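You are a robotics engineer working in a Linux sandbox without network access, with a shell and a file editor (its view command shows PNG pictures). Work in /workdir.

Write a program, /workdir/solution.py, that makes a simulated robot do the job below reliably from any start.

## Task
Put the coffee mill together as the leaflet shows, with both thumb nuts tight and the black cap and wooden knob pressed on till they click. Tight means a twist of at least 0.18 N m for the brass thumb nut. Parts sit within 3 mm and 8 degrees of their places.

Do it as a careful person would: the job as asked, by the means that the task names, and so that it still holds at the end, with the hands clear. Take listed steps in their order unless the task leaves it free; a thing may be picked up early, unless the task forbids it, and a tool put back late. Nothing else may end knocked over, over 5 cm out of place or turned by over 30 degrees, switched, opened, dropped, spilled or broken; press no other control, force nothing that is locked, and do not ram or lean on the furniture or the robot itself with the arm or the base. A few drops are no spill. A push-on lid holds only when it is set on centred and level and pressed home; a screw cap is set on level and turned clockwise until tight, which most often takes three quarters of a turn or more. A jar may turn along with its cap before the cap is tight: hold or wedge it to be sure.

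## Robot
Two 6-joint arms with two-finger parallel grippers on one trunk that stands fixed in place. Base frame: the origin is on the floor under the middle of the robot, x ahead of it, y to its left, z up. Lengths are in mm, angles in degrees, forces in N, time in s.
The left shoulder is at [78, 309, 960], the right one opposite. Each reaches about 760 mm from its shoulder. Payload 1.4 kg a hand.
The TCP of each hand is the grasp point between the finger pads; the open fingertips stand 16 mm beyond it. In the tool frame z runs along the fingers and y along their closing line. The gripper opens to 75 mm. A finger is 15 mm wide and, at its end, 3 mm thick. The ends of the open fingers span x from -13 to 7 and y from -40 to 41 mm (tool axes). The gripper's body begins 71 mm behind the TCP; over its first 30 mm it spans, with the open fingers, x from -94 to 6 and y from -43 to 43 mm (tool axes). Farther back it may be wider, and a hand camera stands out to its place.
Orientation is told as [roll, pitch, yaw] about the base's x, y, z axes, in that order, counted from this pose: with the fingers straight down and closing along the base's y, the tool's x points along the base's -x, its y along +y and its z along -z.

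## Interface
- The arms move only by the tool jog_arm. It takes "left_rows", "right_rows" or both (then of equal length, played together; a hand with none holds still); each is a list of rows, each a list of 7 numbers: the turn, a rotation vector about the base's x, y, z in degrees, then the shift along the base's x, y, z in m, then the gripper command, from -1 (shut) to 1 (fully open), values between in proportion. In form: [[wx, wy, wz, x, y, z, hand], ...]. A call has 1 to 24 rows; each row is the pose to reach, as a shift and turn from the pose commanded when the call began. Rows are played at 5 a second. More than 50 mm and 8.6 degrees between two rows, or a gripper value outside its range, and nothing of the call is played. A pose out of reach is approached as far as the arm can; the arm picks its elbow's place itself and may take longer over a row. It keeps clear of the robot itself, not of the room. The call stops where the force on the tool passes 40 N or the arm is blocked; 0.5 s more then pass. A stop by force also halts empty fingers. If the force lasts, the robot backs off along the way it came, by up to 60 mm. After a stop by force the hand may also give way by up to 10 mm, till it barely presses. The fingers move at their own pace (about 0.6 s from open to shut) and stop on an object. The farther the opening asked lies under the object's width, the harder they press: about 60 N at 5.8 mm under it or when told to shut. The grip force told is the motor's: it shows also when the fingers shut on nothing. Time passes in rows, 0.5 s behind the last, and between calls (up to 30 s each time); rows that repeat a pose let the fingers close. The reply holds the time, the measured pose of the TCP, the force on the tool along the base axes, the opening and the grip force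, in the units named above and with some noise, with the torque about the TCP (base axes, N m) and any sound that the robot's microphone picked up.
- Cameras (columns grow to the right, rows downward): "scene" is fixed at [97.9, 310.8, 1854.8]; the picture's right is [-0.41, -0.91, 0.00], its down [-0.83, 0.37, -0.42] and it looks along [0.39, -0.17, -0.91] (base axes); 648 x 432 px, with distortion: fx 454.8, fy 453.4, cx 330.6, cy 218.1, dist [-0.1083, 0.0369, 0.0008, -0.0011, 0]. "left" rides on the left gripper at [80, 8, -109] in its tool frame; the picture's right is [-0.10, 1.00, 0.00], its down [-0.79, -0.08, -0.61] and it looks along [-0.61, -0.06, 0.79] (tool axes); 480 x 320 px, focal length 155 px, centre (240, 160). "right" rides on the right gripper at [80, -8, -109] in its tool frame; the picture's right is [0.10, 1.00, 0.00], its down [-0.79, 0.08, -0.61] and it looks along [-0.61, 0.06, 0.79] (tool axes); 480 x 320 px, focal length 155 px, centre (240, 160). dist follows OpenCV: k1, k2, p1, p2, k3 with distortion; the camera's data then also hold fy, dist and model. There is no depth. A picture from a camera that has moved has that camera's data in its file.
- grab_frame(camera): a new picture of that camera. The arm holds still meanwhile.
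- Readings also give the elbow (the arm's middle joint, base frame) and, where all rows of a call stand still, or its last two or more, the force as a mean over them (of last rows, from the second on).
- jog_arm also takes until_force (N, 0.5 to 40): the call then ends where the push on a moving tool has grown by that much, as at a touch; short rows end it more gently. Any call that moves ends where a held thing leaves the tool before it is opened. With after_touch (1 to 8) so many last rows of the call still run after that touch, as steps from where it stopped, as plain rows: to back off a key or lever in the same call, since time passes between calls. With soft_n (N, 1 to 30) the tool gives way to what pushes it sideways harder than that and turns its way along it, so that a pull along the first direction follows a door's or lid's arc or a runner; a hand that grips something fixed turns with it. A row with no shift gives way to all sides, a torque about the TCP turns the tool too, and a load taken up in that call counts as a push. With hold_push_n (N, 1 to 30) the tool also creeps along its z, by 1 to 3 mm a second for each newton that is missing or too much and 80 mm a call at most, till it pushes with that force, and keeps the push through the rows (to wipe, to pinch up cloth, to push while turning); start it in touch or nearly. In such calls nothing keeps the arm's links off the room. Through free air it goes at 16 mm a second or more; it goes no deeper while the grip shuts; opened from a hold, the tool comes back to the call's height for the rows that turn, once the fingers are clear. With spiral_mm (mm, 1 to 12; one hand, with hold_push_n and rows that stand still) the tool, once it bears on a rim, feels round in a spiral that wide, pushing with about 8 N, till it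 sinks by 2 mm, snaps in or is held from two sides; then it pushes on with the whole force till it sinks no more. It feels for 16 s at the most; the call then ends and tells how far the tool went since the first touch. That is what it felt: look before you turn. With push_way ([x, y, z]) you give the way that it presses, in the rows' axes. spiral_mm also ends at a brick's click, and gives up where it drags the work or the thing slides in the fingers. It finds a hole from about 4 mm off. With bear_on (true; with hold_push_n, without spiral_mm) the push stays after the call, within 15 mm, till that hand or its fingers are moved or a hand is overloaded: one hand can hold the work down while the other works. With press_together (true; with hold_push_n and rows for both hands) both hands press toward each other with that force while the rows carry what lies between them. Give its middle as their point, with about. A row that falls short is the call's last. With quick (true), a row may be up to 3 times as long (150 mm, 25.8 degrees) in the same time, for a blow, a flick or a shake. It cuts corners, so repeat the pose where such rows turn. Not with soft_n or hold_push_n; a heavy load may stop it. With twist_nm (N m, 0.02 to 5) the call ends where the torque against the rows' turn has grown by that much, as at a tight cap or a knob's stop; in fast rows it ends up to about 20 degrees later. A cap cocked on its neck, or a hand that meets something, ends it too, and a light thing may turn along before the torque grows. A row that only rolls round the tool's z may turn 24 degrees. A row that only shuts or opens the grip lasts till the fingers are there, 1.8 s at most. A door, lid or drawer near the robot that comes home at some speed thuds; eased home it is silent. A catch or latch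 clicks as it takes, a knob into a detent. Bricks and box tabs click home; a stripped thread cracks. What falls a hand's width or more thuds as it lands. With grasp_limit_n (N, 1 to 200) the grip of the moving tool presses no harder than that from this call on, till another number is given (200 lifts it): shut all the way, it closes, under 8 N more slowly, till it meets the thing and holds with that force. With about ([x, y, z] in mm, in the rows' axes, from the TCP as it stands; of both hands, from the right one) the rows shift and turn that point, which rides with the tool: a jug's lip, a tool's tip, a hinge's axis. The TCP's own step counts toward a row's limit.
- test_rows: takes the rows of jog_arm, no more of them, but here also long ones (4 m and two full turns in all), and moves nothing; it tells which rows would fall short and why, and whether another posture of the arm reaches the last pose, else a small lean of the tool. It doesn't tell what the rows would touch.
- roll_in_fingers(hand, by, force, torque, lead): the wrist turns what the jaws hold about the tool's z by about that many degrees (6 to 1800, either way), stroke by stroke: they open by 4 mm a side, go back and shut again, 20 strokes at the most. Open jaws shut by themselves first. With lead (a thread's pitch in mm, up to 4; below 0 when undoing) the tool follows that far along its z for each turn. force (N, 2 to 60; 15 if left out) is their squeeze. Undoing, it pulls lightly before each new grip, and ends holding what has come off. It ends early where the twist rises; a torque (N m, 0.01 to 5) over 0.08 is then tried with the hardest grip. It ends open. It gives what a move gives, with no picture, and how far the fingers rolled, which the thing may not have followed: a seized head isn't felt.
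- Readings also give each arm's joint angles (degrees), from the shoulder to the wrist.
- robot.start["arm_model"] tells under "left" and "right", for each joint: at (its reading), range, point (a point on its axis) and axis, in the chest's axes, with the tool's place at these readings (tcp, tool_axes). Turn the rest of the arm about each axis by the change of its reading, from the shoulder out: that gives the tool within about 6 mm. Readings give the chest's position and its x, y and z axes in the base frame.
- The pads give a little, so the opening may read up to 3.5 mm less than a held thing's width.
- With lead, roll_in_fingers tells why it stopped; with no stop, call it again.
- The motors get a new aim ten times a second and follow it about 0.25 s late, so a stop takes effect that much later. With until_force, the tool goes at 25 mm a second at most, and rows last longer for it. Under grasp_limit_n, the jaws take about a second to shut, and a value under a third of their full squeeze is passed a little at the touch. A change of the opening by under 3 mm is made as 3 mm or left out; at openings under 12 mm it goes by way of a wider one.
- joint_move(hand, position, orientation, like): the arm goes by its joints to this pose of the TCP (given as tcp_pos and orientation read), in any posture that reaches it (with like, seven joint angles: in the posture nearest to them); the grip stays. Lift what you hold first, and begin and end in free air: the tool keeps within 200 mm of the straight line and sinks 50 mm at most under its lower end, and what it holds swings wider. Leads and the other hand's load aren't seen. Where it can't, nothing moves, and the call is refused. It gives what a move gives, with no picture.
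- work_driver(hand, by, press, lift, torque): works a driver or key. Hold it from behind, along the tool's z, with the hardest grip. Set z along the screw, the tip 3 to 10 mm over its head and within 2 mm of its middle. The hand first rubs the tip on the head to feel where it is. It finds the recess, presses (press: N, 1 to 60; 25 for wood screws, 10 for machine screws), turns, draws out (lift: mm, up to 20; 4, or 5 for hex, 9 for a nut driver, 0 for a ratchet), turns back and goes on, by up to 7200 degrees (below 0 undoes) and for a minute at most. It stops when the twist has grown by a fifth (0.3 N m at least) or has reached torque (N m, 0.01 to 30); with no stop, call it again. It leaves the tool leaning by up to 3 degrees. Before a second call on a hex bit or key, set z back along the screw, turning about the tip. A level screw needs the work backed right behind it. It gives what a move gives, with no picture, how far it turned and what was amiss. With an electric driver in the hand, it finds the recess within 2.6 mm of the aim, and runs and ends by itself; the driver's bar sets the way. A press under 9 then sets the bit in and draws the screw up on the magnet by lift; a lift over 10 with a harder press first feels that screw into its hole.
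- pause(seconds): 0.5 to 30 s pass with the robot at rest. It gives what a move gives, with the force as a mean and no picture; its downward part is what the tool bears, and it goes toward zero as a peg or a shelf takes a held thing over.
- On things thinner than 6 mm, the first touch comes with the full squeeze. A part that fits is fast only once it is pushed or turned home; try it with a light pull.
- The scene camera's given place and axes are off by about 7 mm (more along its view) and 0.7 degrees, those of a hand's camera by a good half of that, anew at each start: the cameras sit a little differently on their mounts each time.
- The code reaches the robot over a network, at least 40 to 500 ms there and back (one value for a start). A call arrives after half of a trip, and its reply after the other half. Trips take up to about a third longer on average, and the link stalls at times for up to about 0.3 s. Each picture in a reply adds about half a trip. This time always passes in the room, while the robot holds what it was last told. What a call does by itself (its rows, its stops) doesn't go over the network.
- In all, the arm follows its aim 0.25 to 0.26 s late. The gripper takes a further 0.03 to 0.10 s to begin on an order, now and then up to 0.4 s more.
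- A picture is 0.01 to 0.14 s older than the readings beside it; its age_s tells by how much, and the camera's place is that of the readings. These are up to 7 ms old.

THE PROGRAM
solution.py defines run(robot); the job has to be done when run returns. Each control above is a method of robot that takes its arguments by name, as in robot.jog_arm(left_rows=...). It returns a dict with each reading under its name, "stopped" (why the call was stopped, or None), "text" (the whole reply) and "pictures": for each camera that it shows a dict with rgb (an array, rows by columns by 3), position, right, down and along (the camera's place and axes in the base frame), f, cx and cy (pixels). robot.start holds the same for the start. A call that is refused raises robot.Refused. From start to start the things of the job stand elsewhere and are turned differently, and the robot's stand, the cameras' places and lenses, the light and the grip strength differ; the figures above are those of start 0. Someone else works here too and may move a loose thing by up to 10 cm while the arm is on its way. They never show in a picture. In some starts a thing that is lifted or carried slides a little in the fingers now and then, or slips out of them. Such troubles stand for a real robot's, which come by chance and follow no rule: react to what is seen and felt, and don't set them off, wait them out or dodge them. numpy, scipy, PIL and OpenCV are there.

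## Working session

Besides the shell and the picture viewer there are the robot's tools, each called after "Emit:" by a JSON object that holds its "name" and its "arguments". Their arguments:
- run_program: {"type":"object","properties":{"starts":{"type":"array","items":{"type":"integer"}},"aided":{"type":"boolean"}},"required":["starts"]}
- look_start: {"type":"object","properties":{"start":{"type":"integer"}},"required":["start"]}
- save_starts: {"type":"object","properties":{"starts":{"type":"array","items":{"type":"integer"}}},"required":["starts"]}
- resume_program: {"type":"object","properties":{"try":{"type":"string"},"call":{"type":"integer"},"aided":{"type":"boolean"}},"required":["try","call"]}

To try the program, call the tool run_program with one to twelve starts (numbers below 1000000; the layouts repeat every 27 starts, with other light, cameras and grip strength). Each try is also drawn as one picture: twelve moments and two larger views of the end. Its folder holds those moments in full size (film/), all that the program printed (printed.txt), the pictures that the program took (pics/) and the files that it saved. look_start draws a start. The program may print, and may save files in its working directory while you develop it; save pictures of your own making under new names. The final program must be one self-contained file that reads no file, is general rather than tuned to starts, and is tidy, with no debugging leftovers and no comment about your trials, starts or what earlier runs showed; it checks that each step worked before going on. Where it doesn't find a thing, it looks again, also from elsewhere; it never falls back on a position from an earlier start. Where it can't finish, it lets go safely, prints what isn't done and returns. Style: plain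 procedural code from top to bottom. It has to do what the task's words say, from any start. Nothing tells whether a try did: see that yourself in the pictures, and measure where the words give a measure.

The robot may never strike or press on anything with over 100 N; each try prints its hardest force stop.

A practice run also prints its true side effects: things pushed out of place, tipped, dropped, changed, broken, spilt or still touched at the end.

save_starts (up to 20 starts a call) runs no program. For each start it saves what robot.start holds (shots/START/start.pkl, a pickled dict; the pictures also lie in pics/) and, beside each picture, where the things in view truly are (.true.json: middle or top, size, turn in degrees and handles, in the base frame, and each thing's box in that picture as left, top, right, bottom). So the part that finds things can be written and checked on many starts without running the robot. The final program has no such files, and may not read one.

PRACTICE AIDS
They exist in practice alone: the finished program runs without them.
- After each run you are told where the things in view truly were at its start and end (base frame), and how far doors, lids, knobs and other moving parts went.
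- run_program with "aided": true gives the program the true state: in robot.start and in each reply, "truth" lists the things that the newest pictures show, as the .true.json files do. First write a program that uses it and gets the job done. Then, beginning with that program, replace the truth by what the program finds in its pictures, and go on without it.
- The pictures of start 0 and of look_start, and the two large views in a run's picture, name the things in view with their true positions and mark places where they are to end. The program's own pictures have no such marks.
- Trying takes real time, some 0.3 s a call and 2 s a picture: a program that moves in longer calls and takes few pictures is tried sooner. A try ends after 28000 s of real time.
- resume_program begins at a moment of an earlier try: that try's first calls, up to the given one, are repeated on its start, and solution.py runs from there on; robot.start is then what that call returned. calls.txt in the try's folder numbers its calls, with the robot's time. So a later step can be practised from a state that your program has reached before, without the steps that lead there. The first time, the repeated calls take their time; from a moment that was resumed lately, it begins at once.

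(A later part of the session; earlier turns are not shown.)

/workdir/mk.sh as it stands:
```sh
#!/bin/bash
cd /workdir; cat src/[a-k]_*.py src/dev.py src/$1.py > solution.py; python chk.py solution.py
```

```bash
cd /workdir && cat src/g_plan.py; cat s.sh g.sh
```

```text
# ---------------------------------------------------------------- choosing grasps

AZIMUTHS, TILTS = np.arange(0, 360, 10), (-30, -15, 0, 10, 20, 28, 35, 42, 48, 55, 65)
FROM_ABOVE, FROM_BELOW, ALL_ROUND = range(-90, 91, 5), range(95, 270, 5), range(0, 360, 5)
ROUGH = 0.1  # The worth of a grip that serves only to move a part on the table or to set it upright.
TIPPING = (15, -15, 103, -103)  # Leans from which a part that is let go tips toward upright.


def grip(width, pad, azimuths=AZIMUTHS, tilts=TILTS, bank=0, worth=1.0):
    """Rows of the width gripped, the pads' place (ahead, to the side, up), the fingers' direction and the worth."""
    return np.array([(width, *pad, azimuth, tilt, bank, worth) for azimuth, tilt in product(azimuths, tilts)])


def rough(width, pad, tilts=TILTS, azimuths=AZIMUTHS):
    return grip(width, pad, azimuths, tilts, worth=ROUGH)


GRIPS = {
    "drawer": [grip(54.8, (-26, 0, 30), [0]), grip(54.8, (10, 0, 30), [180]),
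               grip(10.4, (0, 41.4, 42), [90]), grip(10.4, (0, -41.4, 42), [270]),
               rough(54.8, (0, 0, 20), ALL_ROUND, [0, 180]),
               rough(3.3, (0, -37.8, 42), FROM_ABOVE[6:-6], [90]), rough(3.3, (0, 37.8, 42), FROM_ABOVE[6:-6], [270])]
    + [rough(3.2, (ahead, side, 40), TILTS, [0, 180]) for ahead, side in product((-20, 0, 20), (25.8, -25.8))],
    "ring": [grip(49.8, (0, 0, 18)), rough(49.8, (0, 0, 14), FROM_ABOVE), rough(49.8, (0, 0, 3), FROM_BELOW)],
    "spindle": [grip(11.4, (0, 0, 62)), grip(9.6, (0, 0, 102)),
                rough(11.4, (-3, 0, 45), range(40, 121, 5)), rough(11.4, (3, 0, 45), range(-120, -39, 5))],
    "hopper": [grip(27.0, (0, 0, 37), AZIMUTHS[np.abs(wrap(AZIMUTHS, 180)) <= 30], TILTS[2:-2])]
    + [grip(3.2, (0, side, 46), AZIMUTHS[np.abs(wrap(AZIMUTHS, 180)) <= 60], worth=0.11) for side in (38.3, -38.3)]
    + [rough(3.2, (0, side, 48), FROM_ABOVE, [90, 270]) for side in (38.3, -38.3)],
    "nut": [grip(29.4, (0, 0, 16)), rough(29.4, (0, 0, 14), FROM_ABOVE), rough(29.4, (0, 0, 3.5), FROM_BELOW)],
    "bush": [grip(26.4, (0, 0, 19)), rough(26.4, (0, 0, 16), FROM_ABOVE), rough(17.8, (0, 0, -1.5), FROM_BELOW[8:-8])],
    "lid": [grip(29.6, (0, 0, 23)), rough(70, (0, 0, -6), FROM_BELOW[6:-6])],
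    "dial": [grip(23.8, (0, 0, 21)), rough(47.4, (0, 0, 9), FROM_ABOVE), rough(47.4, (0, 0, 1), FROM_BELOW)],
    "crank": [grip(23.0, (0, 0, 18.5), AZIMUTHS[3::6]), rough(23.0, (0, 0, 17), FROM_ABOVE[6:-6], [90, 270])]
    + [rough(15.6, (ahead, 0, 11), TILTS, [0 if ahead > 0 else 180]) for ahead in (-60, -35, 35, 60)]
    + [grip(5, (ahead, -3, 2.5), [0 if ahead > 0 else 180], TILTS, 90, ROUGH) for ahead in (-45, 45)],
    "cap": [grip(25.6, (0, 0, 15.5)), rough(25.6, (0, 0, 13), FROM_ABOVE), rough(25.6, (0, 0, 4), FROM_BELOW)],
    "knob": [grip(27.8, (0, 0, 22), tilts=range(-120, 121, 10)),
             grip(27.8, (0, 0, 20), tilts=range(130, 231, 10), worth=0.5),
             grip(39.1, (0, 0, 19.5), ALL_ROUND, [0], 90, ROUGH)],
}
WEIGHTS = {"drawer": 0.7, "ring": 1.1, "spindle": 1.05, "hopper": 2.3, "nut": 0.6, "bush": 0.25, "lid": 0.6,
           "dial": 1.4, "crank": 1.2, "cap": 0.15, "knob": 0.2}


def grasps(kind):
    """Tool poses in the part's frame; grasps of one family are alike but for the part's symmetry."""
    rows = np.vstack(GRIPS[kind])
    width, pad, (azimuth, tilt, bank, worth) = rows[:, 0], rows[:, 1:4], rows[:, 4:].T
    family = np.unique(np.c_[pad, azimuth % SYMMETRY.get(kind, 10), tilt], axis=0, return_inverse=True)[1].ravel()
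    T = pose(about(2, azimuth)) @ pose(about(0, bank) @ pointing(0, tilt), pad) @ shift(-PAD)
    return Record(T=T, width=width, family=family, worth=worth)


def opening_for(width):
    return min(width + 16, 75)


def ease(hand, paths, opening, ignore=()):
    """How well the arm can pass along each of the paths (n, k, 4, 4): up to 1, and below 0 where it cannot."""
    merit = np.minimum(1, (joint_room(hand, paths).min(1) - 2) / 14)
    for T in np.moveaxis(paths, 1, 0):
        able = merit > 0
        if able.any():
            gap = clearance(hand, T[able], opening, ignore=ignore, other_arm=False)
            merit[able] = np.minimum(merit[able], (gap - 6) / 8)
    return merit * np.maximum(1 - np.abs(joints(hand, paths[:, 0])[:, 3:] - [40, 0, 0]).sum(1) / 400, 0.1)


def grasp_ease(part, options, poses, ignore=()):
    """Ease of each grasp for each hand, with the part at each of the poses in turn."""
    merit, paths = np.full((2, len(options.T)), -1.0), poses @ options.T[:, None]
    for (k, hand), width in product(enumerate(HANDS), set(options.width)):
        chosen = (np.abs(paths[:, 0, 2, 1]) < 0.16) & (options.width == width)
        if part.kind in ("spindle", "crank"):
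            centres, radii = balls(hand, options.T, width)
            away = np.linalg.norm(centres - options.T[:, None, :3, 3], axis=2) > 55
            chosen &= ~(away & (distance_to(thing("", part.kind, np.eye(4)), centres) < radii + 1))[:, :-5].any(1)
        merit[k, chosen] = ease(hand, paths[chosen], opening_for(width), [part.name, *ignore])
    return merit


def lifting(T):
    return raised(T, np.array([0, 25, 55]))


def easiest_pick(part, without=()):
    """The ease of the easiest grasp of a part, were some other parts not there, and the balls round that hand."""
    options = grasps(part.kind)
    merit = grasp_ease(part, options, lifting(part.T), [item.name for item in without])
    k, best = np.unravel_index(merit.argmax(), merit.shape)
    centres, radii = balls(HANDS[k], lifting(part.T) @ options.T[best], opening_for(options.width[best]))
    return Record(ease=merit.max(), centres=centres, radii=radii)


def in_the_way(part):
    """The loose parts that keep the hands from a part."""
    free = easiest_pick(part, loose_parts())
    if easiest_pick(part).ease >= min(free.ease, 0.3):
        return []
    return [item for item in loose_parts() if (distance_to(item, free.centres) - free.radii).min() < 10]


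def shut_in_later(part):
    """Whether a part will be hard to get at once those before it are on the mill."""
    now, earlier = world.things, list(STEPS)[:list(STEPS).index(part.name)]
    world.things = {**now, **{name: thing(name, now[name].kind, seat_of(name), "fitted") for name in earlier}}
    later, world.things = easiest_pick(part, loose_parts()), now
    return later.ease < 0.3


def free_spots(part, count, leans):
    """Poses on the front of the table, away from everything, at which a part can be put down."""
    poses = np.array([resting_poses(part.kind, [angle])[0] for angle in leans])
    places = chance.uniform([-225, -520, 0], [-40, 520, 0], (2000, 3))
    spots = world.table.T @ pose(about(2, chance.choice(AZIMUTHS, 2000)), places) @ chance.choice(poses, 2000)
    points = apply(spots, part.shape.edges[::8, :3])
    others = [t for t in world.things.values() if t is not part] + list(world.room.values())
    others += [world.drawer_lane] * (world.things["drawer"].state != "fitted" and part.name != "drawer")
    gap = np.min([distance_to(item, points).min(1) for item in others], 0)
    edge = apply(inverse(world.table.T), points)[..., 0].min(1) + 245 - 50 * upset(part.kind, spots)
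    gap = np.minimum(gap, 2 * edge)
    return spots[np.argsort(-np.minimum(gap, 30), kind="stable")[:np.clip((gap > 18).sum(), 5, count)]]


def plan(part, poses, aside=False):
    """The first move of the easiest way to bring a part to the poses, by way of the table if need be or if aside.

    Gives the hand, the grasp's width, the tool's pose in the part's frame, the part's next pose and whether
    that is the first of the poses.
    """
    options = grasps(part.kind)
    members = options.family == np.arange(options.family.max() + 1)[:, None]

    def node(path, worth=options.worth):
        merit = np.where(members, grasp_ease(part, options, path)[:, None] * worth, -1)
        return Record(T=path[0], merit=merit.max(2).ravel(), grasp=merit.argmax(2).ravel(), worth=1.0)

    def best_next(here, nodes):
        worth = np.array([np.clip(np.minimum(here.merit, n.merit), 0, 1) * n.worth for n in nodes])
        worth *= [1 + (here.merit + n.merit) / 1e3 for n in nodes]
        k, choice = np.unravel_index(worth.argmax(), worth.shape)
        return worth.max(), nodes[k], choice

    start, goal, spots = node(lifting(part.T)), node(poses, options.worth * (options.worth > ROUGH)), []
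    if aside or part.state == "loose" and best_next(start, [goal])[0] < min(start.merit.max(), goal.merit.max(), 0.6) / 2:
        leans = LEANS[part.kind] + TIPPING if upset(part.kind, part.T) else LEANS[part.kind][:1]
        spots = [node(lifting(T)) for T in free_spots(part, 30 + 20 * len(leans), leans)]
        for spot in spots:
            spot.worth = 0.3 * best_next(spot, [goal])[0] + 1e-9
        for spot in 2 * spots:
            spot.worth = max(spot.worth, 0.3 * best_next(spot, spots)[0])
    worth, end, choice = best_next(start, [goal] * (not aside) + spots)
    if worth <= 0 or goal.merit.max() <= 0 and not aside:
        raise Trouble(f"the {part.name} or its place cannot be reached")
    grasp = options.T[start.grasp[choice]]
    return Record(hand=HANDS[choice // len(members)], width=options.width[start.grasp[choice]], grasp=grasp,
                  info="%.2g %.2f %.2f w %d lean %.0f>%.0f" % (worth, start.merit.max(), goal.merit.max(), options.width[start.grasp[choice]], lean(part.T), lean(end.T)),  #D
                  goal=end.T @ options.T[end.grasp[choice]] @ inverse(grasp), direct=end is goal)


#!/bin/bash
for d in /workdir/runs/$1*; do echo "== $(basename $d): $(grep MARK $d/out.txt | tail -1) $(grep ^END $d/out.txt)"; grep "^Trouble: \|Error\|KEY.*heard" $d/out.txt | sed 's/  */ /g' | cut -c1-${2:-120} | uniq -c | sed 's/  */ /'; done
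#!/bin/bash
grep -v "${3:-recheck\|settled}" /workdir/runs/$1/out.txt | sed 's/  */ /g;s/ arm \[.*//;s/\[ /[/g;s/\.0,/,/g' | cut -c1-${W:-140} | sed -n "$2"; echo
```

```bash
cd /workdir && ./mk.sh ex3 && df -h /workdir | tail -1 && du -sh runs
```

```text
undefined set() unused set() lines 2309
/dev/vda        252G  7.0G   75G   9% /
5.1G	runs
```

Emit:
{"name": "run_program", "arguments": {"starts": [100,101,102,103,104,105,106,107,108,109,110,111], "aided": true}}

```text
start 100: the program ran to its end; ended at 2656 s after 1756 calls; force stops 0; side effects: none; picture: runs/049_start100/film.png
truly, at the start (base frame, mm): grounds drawer middle [597.0, -232.0, 761.0], turned -54.0 degrees; ring burr middle [468.0, 541.0, 749.0], turned 160.0 degrees; burr spindle middle [417.0, 288.0, 806.0], turned 56.0 degrees; bean hopper middle [510.0, 19.0, 763.0], turned -9.0 degrees; brass bush middle [344.0, 378.0, 749.0], turned -109.0 degrees; hopper lid middle [455.0, 400.0, 752.0], turned -123.0 degrees; grind dial middle [314.0, 577.0, 749.0], turned -34.0 degrees; mill crank middle [416.0, 183.0, 755.0], turned -105.0 degrees; brass thumb nut middle [375.0, -208.0, 749.0], turned -40.0 degrees; brass thumb nut middle [646.0, -131.0, 749.0], turned -12.0 degrees; black spindle cap middle [461.0, 615.0, 750.0], turned -118.0 degrees; wooden crank knob middle [470.0, -107.0, 754.0], turned -130.0 degrees; leaflet middle [584.0, 564.0, 888.0], turned -84.0 degrees
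truly, at the end (base frame, mm): grounds drawer middle [513.0, 209.0, 771.0], turned -84.0 degrees; bean hopper middle [529.0, 212.0, 841.0], turned -84.0 degrees; hopper lid middle [527.0, 212.0, 870.0], turned -150.0 degrees; grind dial middle [529.0, 212.0, 891.0], turned -81.0 degrees; mill crank middle [533.0, 165.0, 913.0], turned -85.0 degrees; brass thumb nut middle [537.0, 138.0, 832.0], turned -157.0 degrees; brass thumb nut middle [521.0, 285.0, 832.0], turned -22.0 degrees; black spindle cap middle [529.0, 212.0, 930.0], turned -173.0 degrees; wooden crank knob middle [537.0, 115.0, 923.0], turned -147.0 degrees; leaflet middle [584.0, 564.0, 888.0], turned -84.0 degrees

start 101: the program ran to its end; ended at 2790 s after 1647 calls; force stops 1, the hardest at 49 N; side effects: none; picture: runs/049_start101/film.png
truly, at the start (base frame, mm): grounds drawer middle [655.0, -35.0, 761.0], turned -167.0 degrees; ring burr middle [440.0, 250.0, 749.0], turned 154.0 degrees; burr spindle middle [533.0, 264.0, 806.0], turned 54.0 degrees; bean hopper middle [505.0, -149.0, 763.0], turned -85.0 degrees; brass bush middle [420.0, 458.0, 749.0], turned -159.0 degrees; hopper lid middle [424.0, 93.0, 752.0], turned 31.0 degrees; grind dial middle [342.0, 193.0, 749.0], turned 113.0 degrees; mill crank middle [387.0, -65.0, 755.0], turned -91.0 degrees; brass thumb nut middle [652.0, -272.0, 749.0], turned 164.0 degrees; brass thumb nut middle [508.0, -287.0, 749.0], turned 3.0 degrees; black spindle cap middle [392.0, 351.0, 750.0], turned -169.0 degrees; wooden crank knob middle [421.0, -228.0, 754.0], turned 148.0 degrees
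truly, at the end (base frame, mm): grounds drawer middle [566.0, 124.0, 771.0], turned -88.0 degrees; bean hopper middle [582.0, 126.0, 841.0], turned -88.0 degrees; hopper lid middle [581.0, 125.0, 870.0], turned 41.0 degrees; grind dial middle [581.0, 126.0, 891.0], turned 94.0 degrees; mill crank middle [584.0, 78.0, 914.0], turned -87.0 degrees; brass thumb nut middle [580.0, 199.0, 832.0], turned -171.0 degrees; brass thumb nut middle [585.0, 51.0, 832.0], turned 21.0 degrees; black spindle cap middle [581.0, 125.0, 930.0], turned 161.0 degrees; wooden crank knob middle [586.0, 29.0, 924.0], turned -150.0 degrees; leaflet middle [635.0, 476.0, 888.0], turned -86.0 degrees

start 102: the program ran to its end; ended at 2608 s after 1732 calls; force stops 0; side effects: none; picture: runs/049_start102/film.png
truly, at the start (base frame, mm): grounds drawer middle [478.0, -219.0, 761.0], turned 116.0 degrees; ring burr middle [389.0, 554.0, 749.0], turned 158.0 degrees; burr spindle middle [527.0, 350.0, 806.0], turned -111.0 degrees; bean hopper middle [446.0, -50.0, 763.0], turned -32.0 degrees; brass bush middle [555.0, 607.0, 749.0], turned 52.0 degrees; hopper lid middle [424.0, 374.0, 752.0], turned -131.0 degrees; grind dial middle [367.0, 198.0, 749.0], turned -2.0 degrees; mill crank middle [428.0, 96.0, 755.0], turned 26.0 degrees; brass thumb nut middle [652.0, -5.0, 749.0], turned 63.0 degrees; brass thumb nut middle [379.0, -222.0, 749.0], turned -94.0 degrees; black spindle cap middle [402.0, 476.0, 750.0], turned -71.0 degrees; wooden crank knob middle [447.0, -350.0, 754.0], turned 147.0 degrees
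truly, at the end (base frame, mm): grounds drawer middle [542.0, 128.0, 771.0], turned -92.0 degrees; bean hopper middle [557.0, 128.0, 841.0], turned -92.0 degrees; hopper lid middle [557.0, 129.0, 870.0], turned -161.0 degrees; grind dial middle [557.0, 128.0, 891.0], turned -29.0 degrees; mill crank middle [555.0, 81.0, 913.0], turned -93.0 degrees; brass thumb nut middle [561.0, 202.0, 832.0], turned 18.0 degrees; brass thumb nut middle [555.0, 55.0, 832.0], turned -80.0 degrees; black spindle cap middle [557.0, 128.0, 930.0], turned -114.0 degrees; wooden crank knob middle [552.0, 32.0, 923.0], turned -140.0 degrees; leaflet middle [664.0, 470.0, 888.0], turned -92.0 degrees

start 103: the program ran to its end; ended at 3158 s after 1657 calls; force stops 0; side effects: none; picture: runs/049_start103/film.png
truly, at the start (base frame, mm): grounds drawer middle [601.0, -196.0, 761.0], turned -30.0 degrees; ring burr middle [449.0, 311.0, 749.0], turned -179.0 degrees; burr spindle middle [309.0, 504.0, 806.0], turned 14.0 degrees; bean hopper middle [362.0, 12.0, 763.0], turned -92.0 degrees; brass bush middle [425.0, 374.0, 749.0], turned 77.0 degrees; hopper lid middle [337.0, 197.0, 752.0], turned -98.0 degrees; grind dial middle [434.0, 549.0, 749.0], turned 41.0 degrees; mill crank middle [535.0, -95.0, 755.0], turned -12.0 degrees; brass thumb nut middle [446.0, -182.0, 749.0], turned -25.0 degrees; brass thumb nut middle [462.0, -360.0, 749.0], turned -171.0 degrees; black spindle cap middle [379.0, 279.0, 750.0], turned -175.0 degrees; wooden crank knob middle [351.0, -182.0, 754.0], turned 37.0 degrees; leaflet middle [584.0, 436.0, 888.0], turned -87.0 degrees
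truly, at the end (base frame, mm): grounds drawer middle [493.0, 91.0, 771.0], turned -87.0 degrees; bean hopper middle [509.0, 91.0, 841.0], turned -88.0 degrees; hopper lid middle [509.0, 92.0, 870.0], turned -110.0 degrees; grind dial middle [509.0, 91.0, 891.0], turned -23.0 degrees; mill crank middle [510.0, 43.0, 913.0], turned -89.0 degrees; brass thumb nut middle [506.0, 166.0, 832.0], turned -8.0 degrees; brass thumb nut middle [512.0, 18.0, 832.0], turned -118.0 degrees; black spindle cap middle [509.0, 90.0, 931.0], turned 161.0 degrees; wooden crank knob middle [511.0, -6.0, 923.0], turned -83.0 degrees; leaflet middle [584.0, 436.0, 888.0], turned -87.0 degrees

start 104: the program ran to its end; ended at 3294 s after 2174 calls; force stops 0; side effects: none; picture: runs/049_start104/film.png
truly, at the start (base frame, mm): grounds drawer middle [510.0, -428.0, 761.0], turned 179.0 degrees; ring burr middle [658.0, 73.0, 749.0], turned -173.0 degrees; burr spindle middle [533.0, 401.0, 806.0], turned 113.0 degrees; bean hopper middle [448.0, -132.0, 763.0], turned -41.0 degrees; brass bush middle [490.0, 32.0, 749.0], turned -147.0 degrees; hopper lid middle [498.0, 191.0, 752.0], turned 5.0 degrees; grind dial middle [403.0, 353.0, 749.0], turned 140.0 degrees; mill crank middle [613.0, -270.0, 755.0], turned 129.0 degrees; brass thumb nut middle [472.0, -303.0, 749.0], turned 1.0 degrees; brass thumb nut middle [424.0, -250.0, 749.0], turned -88.0 degrees; black spindle cap middle [396.0, 43.0, 750.0], turned -73.0 degrees; wooden crank knob middle [389.0, -485.0, 754.0], turned -117.0 degrees
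truly, at the end (base frame, mm): grounds drawer middle [556.0, -7.0, 771.0], turned -90.0 degrees; bean hopper middle [572.0, -7.0, 841.0], turned -91.0 degrees; hopper lid middle [572.0, -6.0, 870.0], turned -18.0 degrees; grind dial middle [572.0, -7.0, 891.0], turned 149.0 degrees; mill crank middle [572.0, -54.0, 913.0], turned -90.0 degrees; brass thumb nut middle [571.0, -81.0, 832.0], turned 40.0 degrees; brass thumb nut middle [574.0, 67.0, 832.0], turned -65.0 degrees; black spindle cap middle [572.0, -8.0, 930.0], turned -91.0 degrees; wooden crank knob middle [573.0, -104.0, 923.0], turned -166.0 degrees; leaflet middle [652.0, 348.0, 888.0], turned -94.0 degrees

start 105: the program ran to its end; ended at 3216 s after 1976 calls; force stops 1, the hardest at 40 N; side effects: none; picture: runs/049_start105/film.png
truly, at the start (base frame, mm): grounds drawer middle [614.0, -154.0, 761.0], turned 110.0 degrees; ring burr middle [365.0, 195.0, 749.0], turned -48.0 degrees; burr spindle middle [616.0, 227.0, 806.0], turned 122.0 degrees; bean hopper middle [476.0, -53.0, 763.0], turned -167.0 degrees; brass bush middle [497.0, 371.0, 749.0], turned 20.0 degrees; hopper lid middle [386.0, 686.0, 752.0], turned 60.0 degrees; grind dial middle [342.0, 389.0, 749.0], turned -8.0 degrees; mill crank middle [659.0, -33.0, 755.0], turned -100.0 degrees; brass thumb nut middle [596.0, -249.0, 749.0], turned -88.0 degrees; brass thumb nut middle [398.0, -218.0, 749.0], turned -16.0 degrees; black spindle cap middle [410.0, 411.0, 750.0], turned 52.0 degrees; wooden crank knob middle [414.0, 61.0, 754.0], turned 49.0 degrees
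truly, at the end (base frame, mm): grounds drawer middle [520.0, 211.0, 771.0], turned -83.0 degrees; bean hopper middle [536.0, 212.0, 841.0], turned 96.0 degrees; hopper lid middle [535.0, 212.0, 870.0], turned 1.0 degrees; grind dial middle [535.0, 212.0, 891.0], turned -24.0 degrees; mill crank middle [540.0, 165.0, 913.0], turned -84.0 degrees; brass thumb nut middle [544.0, 139.0, 832.0], turned -61.0 degrees; brass thumb nut middle [527.0, 286.0, 832.0], turned 5.0 degrees; black spindle cap middle [536.0, 211.0, 931.0], turned 19.0 degrees; wooden crank knob middle [545.0, 115.0, 924.0], turned 170.0 degrees; leaflet middle [587.0, 568.0, 888.0], turned -84.0 degrees

start 106: the program ran to its end; ended at 2895 s after 1713 calls; force stops 0; side effects: none; picture: runs/049_start106/film.png
truly, at the start (base frame, mm): grounds drawer middle [592.0, -240.0, 761.0], turned -175.0 degrees; ring burr middle [297.0, 332.0, 749.0], turned 78.0 degrees; burr spindle middle [406.0, 490.0, 806.0], turned 71.0 degrees; bean hopper middle [531.0, -77.0, 763.0], turned 106.0 degrees; brass bush middle [383.0, 306.0, 749.0], turned 101.0 degrees; hopper lid middle [340.0, 175.0, 752.0], turned 97.0 degrees; grind dial middle [248.0, 533.0, 749.0], turned 15.0 degrees; mill crank middle [349.0, -35.0, 755.0], turned -129.0 degrees; brass thumb nut middle [344.0, -153.0, 749.0], turned -77.0 degrees; brass thumb nut middle [449.0, -285.0, 749.0], turned 143.0 degrees; black spindle cap middle [381.0, 397.0, 750.0], turned 43.0 degrees; wooden crank knob middle [403.0, -118.0, 754.0], turned 174.0 degrees
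truly, at the end (base frame, mm): grounds drawer middle [484.0, 168.0, 771.0], turned -85.0 degrees; bean hopper middle [499.0, 171.0, 841.0], turned 95.0 degrees; hopper lid middle [498.0, 170.0, 870.0], turned 105.0 degrees; grind dial middle [499.0, 170.0, 891.0], turned -25.0 degrees; mill crank middle [502.0, 123.0, 913.0], turned -86.0 degrees; brass thumb nut middle [494.0, 243.0, 832.0], turned -79.0 degrees; brass thumb nut middle [505.0, 96.0, 832.0], turned 176.0 degrees; black spindle cap middle [499.0, 170.0, 930.0], turned 10.0 degrees; leaflet middle [536.0, 535.0, 888.0], turned -86.0 degrees

start 107: the program ran to its end; ended at 3146 s after 1852 calls; force stops 0; side effects: none; picture: runs/049_start107/film.png
truly, at the start (base frame, mm): grounds drawer middle [476.0, -481.0, 761.0], turned 136.0 degrees; ring burr middle [418.0, 418.0, 749.0], turned -89.0 degrees; burr spindle middle [378.0, 324.0, 806.0], turned -2.0 degrees; bean hopper middle [549.0, -336.0, 763.0], turned -22.0 degrees; brass bush middle [420.0, 153.0, 749.0], turned -90.0 degrees; hopper lid middle [391.0, -25.0, 752.0], turned 91.0 degrees; grind dial middle [345.0, 68.0, 749.0], turned 116.0 degrees; mill crank middle [363.0, -349.0, 755.0], turned -179.0 degrees; brass thumb nut middle [329.0, -416.0, 749.0], turned 143.0 degrees; brass thumb nut middle [585.0, -453.0, 749.0], turned -106.0 degrees; black spindle cap middle [368.0, 266.0, 750.0], turned 116.0 degrees; wooden crank knob middle [526.0, -225.0, 754.0], turned -79.0 degrees; leaflet middle [585.0, 337.0, 888.0], turned -99.0 degrees
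truly, at the end (base frame, mm): grounds drawer middle [500.0, -19.0, 771.0], turned -90.0 degrees; bean hopper middle [516.0, -20.0, 841.0], turned 89.0 degrees; hopper lid middle [516.0, -20.0, 870.0], turned 93.0 degrees; grind dial middle [516.0, -20.0, 891.0], turned 90.0 degrees; mill crank middle [515.0, -67.0, 913.0], turned -91.0 degrees; brass thumb nut middle [518.0, 55.0, 832.0], turned -133.0 degrees; brass thumb nut middle [515.0, -93.0, 832.0], turned -50.0 degrees; black spindle cap middle [516.0, -20.0, 931.0], turned 68.0 degrees; wooden crank knob middle [514.0, -117.0, 923.0], turned 144.0 degrees; leaflet middle [585.0, 337.0, 888.0], turned -99.0 degrees; red tape gun middle [273.0, 756.0, 769.0], turned 9.0 degrees

start 108: the program ran to its end; ended at 2890 s after 1932 calls; force stops 0; side effects: none; picture: runs/049_start108/film.png
truly, at the start (base frame, mm): grounds drawer middle [523.0, -332.0, 761.0], turned -16.0 degrees; ring burr middle [524.0, 346.0, 749.0], turned 86.0 degrees; burr spindle middle [683.0, 69.0, 806.0], turned -53.0 degrees; bean hopper middle [420.0, -49.0, 763.0], turned -48.0 degrees; brass bush middle [432.0, 346.0, 749.0], turned 161.0 degrees; hopper lid middle [545.0, 497.0, 752.0], turned 77.0 degrees; grind dial middle [452.0, 112.0, 749.0], turned 45.0 degrees; mill crank middle [567.0, -209.0, 755.0], turned -157.0 degrees; brass thumb nut middle [659.0, -200.0, 749.0], turned 104.0 degrees; brass thumb nut middle [539.0, -133.0, 749.0], turned 80.0 degrees; black spindle cap middle [477.0, 217.0, 750.0], turned -174.0 degrees; wooden crank knob middle [426.0, -207.0, 754.0], turned 67.0 degrees; leaflet middle [679.0, 456.0, 888.0], turned -93.0 degrees
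truly, at the end (base frame, mm): grounds drawer middle [565.0, 101.0, 771.0], turned -92.0 degrees; bean hopper middle [581.0, 103.0, 841.0], turned -92.0 degrees; hopper lid middle [580.0, 102.0, 870.0], turned 24.0 degrees; grind dial middle [581.0, 102.0, 891.0], turned 30.0 degrees; mill crank middle [579.0, 55.0, 913.0], turned -92.0 degrees; brass thumb nut middle [579.0, 28.0, 832.0], turned 98.0 degrees; brass thumb nut middle [584.0, 176.0, 832.0], turned 76.0 degrees; black spindle cap middle [581.0, 102.0, 930.0], turned 176.0 degrees; wooden crank knob middle [578.0, 5.0, 923.0], turned 130.0 degrees; leaflet middle [679.0, 456.0, 888.0], turned -93.0 degrees

start 109: the program ran to its end; ended at 4070 s after 2222 calls; force stops 0; side effects: none; picture: runs/049_start109/film.png
truly, at the start (base frame, mm): grounds drawer middle [552.0, -314.0, 761.0], turned -30.0 degrees; ring burr middle [588.0, 70.0, 749.0], turned -45.0 degrees; burr spindle middle [501.0, 229.0, 806.0], turned 134.0 degrees; bean hopper middle [437.0, -231.0, 763.0], turned -94.0 degrees; brass bush middle [498.0, 415.0, 749.0], turned -103.0 degrees; hopper lid middle [386.0, 195.0, 752.0], turned -54.0 degrees; grind dial middle [320.0, 39.0, 749.0], turned 33.0 degrees; mill crank middle [334.0, -196.0, 755.0], turned 42.0 degrees; brass thumb nut middle [279.0, -286.0, 749.0], turned 92.0 degrees; brass thumb nut middle [294.0, -79.0, 749.0], turned 150.0 degrees; black spindle cap middle [447.0, 338.0, 750.0], turned 144.0 degrees; wooden crank knob middle [451.0, -389.0, 754.0], turned 12.0 degrees; leaflet middle [610.0, 339.0, 888.0], turned -94.0 degrees
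truly, at the end (base frame, mm): grounds drawer middle [480.0, 1.0, 771.0], turned -93.0 degrees; bean hopper middle [496.0, 1.0, 841.0], turned -94.0 degrees; hopper lid middle [496.0, 2.0, 870.0], turned -70.0 degrees; grind dial middle [497.0, 1.0, 891.0], turned 29.0 degrees; mill crank middle [495.0, -46.0, 913.0], turned -93.0 degrees; brass thumb nut middle [492.0, -73.0, 832.0], turned 145.0 degrees; brass thumb nut middle [501.0, 74.0, 832.0], turned 125.0 degrees; black spindle cap middle [497.0, 1.0, 930.0], turned 111.0 degrees; wooden crank knob middle [492.0, -96.0, 923.0], turned -87.0 degrees; leaflet middle [610.0, 339.0, 888.0], turned -94.0 degrees; red tape gun middle [287.0, 784.0, 769.0], turned 6.0 degrees

start 110: the program ran to its end; ended at 3199 s after 2164 calls; force stops 0; side effects: none; picture: runs/049_start110/film.png
truly, at the start (base frame, mm): grounds drawer middle [501.0, -382.0, 761.0], turned -102.0 degrees; burr spindle middle [351.0, 116.0, 806.0], turned 74.0 degrees; bean hopper middle [460.0, -222.0, 763.0], turned 48.0 degrees; brass bush middle [479.0, 320.0, 749.0], turned -90.0 degrees; hopper lid middle [355.0, 246.0, 752.0], turned -95.0 degrees; grind dial middle [338.0, 384.0, 749.0], turned -24.0 degrees; mill crank middle [304.0, -148.0, 755.0], turned -104.0 degrees; brass thumb nut middle [584.0, -240.0, 749.0], turned -168.0 degrees; brass thumb nut middle [340.0, -430.0, 749.0], turned -22.0 degrees; black spindle cap middle [427.0, 456.0, 750.0], turned 25.0 degrees; wooden crank knob middle [607.0, -101.0, 754.0], turned -84.0 degrees; leaflet middle [591.0, 380.0, 888.0], turned -92.0 degrees
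truly, at the end (base frame, mm): grounds drawer middle [486.0, 15.0, 771.0], turned -91.0 degrees; bean hopper middle [501.0, 15.0, 841.0], turned 89.0 degrees; hopper lid middle [501.0, 15.0, 870.0], turned -114.0 degrees; grind dial middle [502.0, 14.0, 891.0], turned -89.0 degrees; mill crank middle [500.0, -33.0, 913.0], turned -93.0 degrees; brass thumb nut middle [504.0, 89.0, 832.0], turned 158.0 degrees; brass thumb nut middle [501.0, -59.0, 832.0], turned 55.0 degrees; black spindle cap middle [502.0, 14.0, 931.0], turned -26.0 degrees; wooden crank knob middle [498.0, -83.0, 923.0], turned -90.0 degrees; leaflet middle [591.0, 380.0, 888.0], turned -92.0 degrees

start 111: the program ran to its end; ended at 2383 s after 1645 calls; force stops 0; side effects: none; picture: runs/049_start111/film.png
truly, at the start (base frame, mm): grounds drawer middle [519.0, 76.0, 761.0], turned -167.0 degrees; ring burr middle [273.0, 335.0, 749.0], turned 158.0 degrees; burr spindle middle [325.0, 457.0, 806.0], turned 97.0 degrees; bean hopper middle [451.0, -137.0, 763.0], turned 176.0 degrees; brass bush middle [222.0, 467.0, 749.0], turned -66.0 degrees; hopper lid middle [282.0, 58.0, 752.0], turned 137.0 degrees; grind dial middle [325.0, 558.0, 749.0], turned -1.0 degrees; mill crank middle [297.0, 201.0, 755.0], turned 62.0 degrees; brass thumb nut middle [379.0, -249.0, 749.0], turned -6.0 degrees; brass thumb nut middle [300.0, -297.0, 749.0], turned -156.0 degrees; black spindle cap middle [362.0, 337.0, 750.0], turned -158.0 degrees; wooden crank knob middle [442.0, -222.0, 754.0], turned -9.0 degrees; leaflet middle [479.0, 509.0, 888.0], turned -90.0 degrees
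truly, at the end (base frame, mm): grounds drawer middle [408.0, 149.0, 771.0], turned -90.0 degrees; bean hopper middle [424.0, 148.0, 841.0], turned 90.0 degrees; hopper lid middle [424.0, 148.0, 870.0], turned 165.0 degrees; grind dial middle [424.0, 147.0, 891.0], turned -91.0 degrees; mill crank middle [424.0, 99.0, 914.0], turned -90.0 degrees; brass thumb nut middle [424.0, 223.0, 832.0], turned 10.0 degrees; brass thumb nut middle [425.0, 75.0, 832.0], turned -132.0 degrees; black spindle cap middle [424.0, 146.0, 931.0], turned -178.0 degrees; wooden crank knob middle [424.0, 50.0, 923.0], turned 157.0 degrees; leaflet middle [479.0, 509.0, 888.0], turned -90.0 degrees
```

```bash
cd /workdir && ./s.sh 049 | grep -v "heard snap"; grep -c "heard snap" runs/049*/out.txt | cut -d: -f2 | xargs; grep -h "^ push" runs/049*/out.txt | cut -c1-14 | xargs; grep -h "tight" runs/049*/out.txt | sed 's/  */ /g' | cut -c1-120; W=170 ./g.sh 049_start106 '$p;/INSPECT knob/p'; grep -c "" runs/049_start106/calls.txt
```

```text
== 049_start100: MARK knob 1754 END 2606 93
 1 Trouble: the fingers missed the right nut
== 049_start101: MARK knob 1645 END 2569 87
 1 Trouble: the knob does not go down
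== 049_start102: MARK knob 1730 END 2654 91
 1 Trouble: the knob is not home yet
== 049_start103: MARK knob 1655 END 3068 90
 1 Trouble: the left arm was stopped: stopped in row 6 (left hand): the held thing left the tool; the commanded pose is now
 1 Trouble: the knob is not home yet
== 049_start104: MARK knob 2173 END 3218 177
 1 Trouble: the knob is not home yet
== 049_start105: MARK knob 1974 END 2929 133
 1 Trouble: the left arm was stopped: stopped in row 7 (left hand): the held thing left the tool; the commanded pose is now
 2 Trouble: the fingers missed the crank
 1 Trouble: the crank is no longer where it was
 1 Trouble: the crank does not go on
== 049_start106: MARK knob 1711 END 2631 94
 1 Trouble: the dial is no longer where it was
 1 Trouble: the left arm was stopped: stopped in row 7 (left hand): the held thing left the tool; the commanded pose is now
== 049_start107: MARK knob 1851 END 3013 100
 1 Trouble: the right arm was stopped: out of reach
 1 Trouble: the knob is not home yet
== 049_start108: MARK knob 1931 END 2713 109
 1 Trouble: the bush is not home yet
 2 Trouble: the left arm was stopped: stopped in row 7 (left hand): the held thing left the tool; the commanded pose is now
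 1 Trouble: the knob is not home yet
== 049_start109: MARK knob 2221 END 3674 189
 1 Trouble: the ring or its place cannot be reached
 1 Trouble: the right arm was stopped: stopped in row 6 (right hand): the held thing left the tool; the commanded pose is n
 1 Trouble: the ring is no longer where it was
 2 Trouble: the bush is not home yet
== 049_start110: MARK knob 2163 END 3113 174
 2 Trouble: the knob is not home yet
== 049_start111: MARK knob 1643 END 2286 90
 1 Trouble: the knob is not home yet
2 2 2 2 2 2 2 2 2 2 2 2
push 1.01 -2 push 1.00 -2 push 1.03 -1 push 0.93 -1 push 1.02 -1 push 0.95 -2 push 0.98 0 [ push 1.05 -2 push 0.99 -2 push 1.11 0 [ push 1.04 -2 push 1.05 -1
 tight 44 801 -0.2952466862977265 [0.11 0.05 0.09 0.13 0.27 0.37] 0.08
 tight 36 1237 -0.9435442840784086 [0.09 0.08 0.1 0.22 0.3 0.4 ] 0.08
 tight 45 812 -0.892810060733892 [0.12 0.06 0.11 0.24 0.35 0.4 ] 0.09
 tight 32 1133 -0.5560324093582418 [0.1 0.12 0.1 0.25 0.31 0.39] 0.09
 tight 36 897 -0.4332770396634664 [0.06 0.05 0.07 0.17 0.28 0.39] 0.08
 tight 30 1192 -0.08118537218269922 [0.23 0.19 0.08 0.26 0.34 0.42] 0.09
 tight 36 706 -0.32236689744778835 [0.06 0.07 0.08 0.19 0.32 0.39] 0.07
 tight 27 1023 -0.8585627716166123 [0.17 0.09 0.17 0.3 0.32 0.4 ] 0.08
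 tight 51 1155 -0.5490485781191006 [0.07 0.16 0.22 0.33 0.29 0.38] 0.08
 tight 32 1515 -0.4515136110817972 [0.04 0.13 0.21 0.34 0.34 0.45] 0.08
 tight 36 748 -0.45883736971822553 [0.07 0.08 0.09 0.25 0.32 0.42] 0.08
 tight 37 1141 -0.5227398331657771 [0.08 0.1 0.13 0.18 0.3 0.43] 0.09
 tight 50 758 -0.36230441521728757 [0.14 0.32 0.25 0.18 0.21 0.36] 0.08
 tight 30 1060 -0.5177774461989884 [0.07 0.09 0.13 0.2 0.35 0.38] 0.09
 tight 32 974 -0.6580352003338172 [0.11 0.08 0.13 0.24 0.34 0.38] 0.09
 tight 27 1289 -0.38019292730023657 [0.29 0.26 0.15 0.1 0.3 0.38] 0.09
 tight 44 823 -0.732021082911327 [0.08 0.1 0.13 0.22 0.29 0.39] 0.09
 tight 32 1160 -0.5742104570010194 [0.06 0.07 0.08 0.17 0.3 0.39] 0.09
 tight 36 1418 -0.5695815395038532 [0.08 0.09 0.09 0.22 0.32 0.41] 0.08
 tight 24 1701 -0.676482897725724 [0.28 0.2 0.05 0.17 0.38 0.44] 0.08
 tight 36 1164 -1.0647036089651845 [0.1 0.08 0.2 0.11 0.25 0.36] 0.08499999999999999
 tight 30 1469 -0.5216482725782725 [0.32 0.3 0.21 0.11 0.27 0.46] 0.08
 tight 56 798 -0.4230477779577389 [0.19 0.16 0.08 0.27 0.29 0.36] 0.08
 tight 24 1090 -0.6430575579031812 [0.11 0.1 0.09 0.24 0.32 0.43] 0.08
 INSPECT knob 0.72 114 2.7 [0.89 -1.45 2.57] [([502, 73, 925.0], -146, 2, 164.0)]
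 INSPECT knob 0.63 45 2.3 [1.18 -1.28 0.19] [([506, 73, 924.0], -145, 2, 163.0)]
END 2631 94

1713
```

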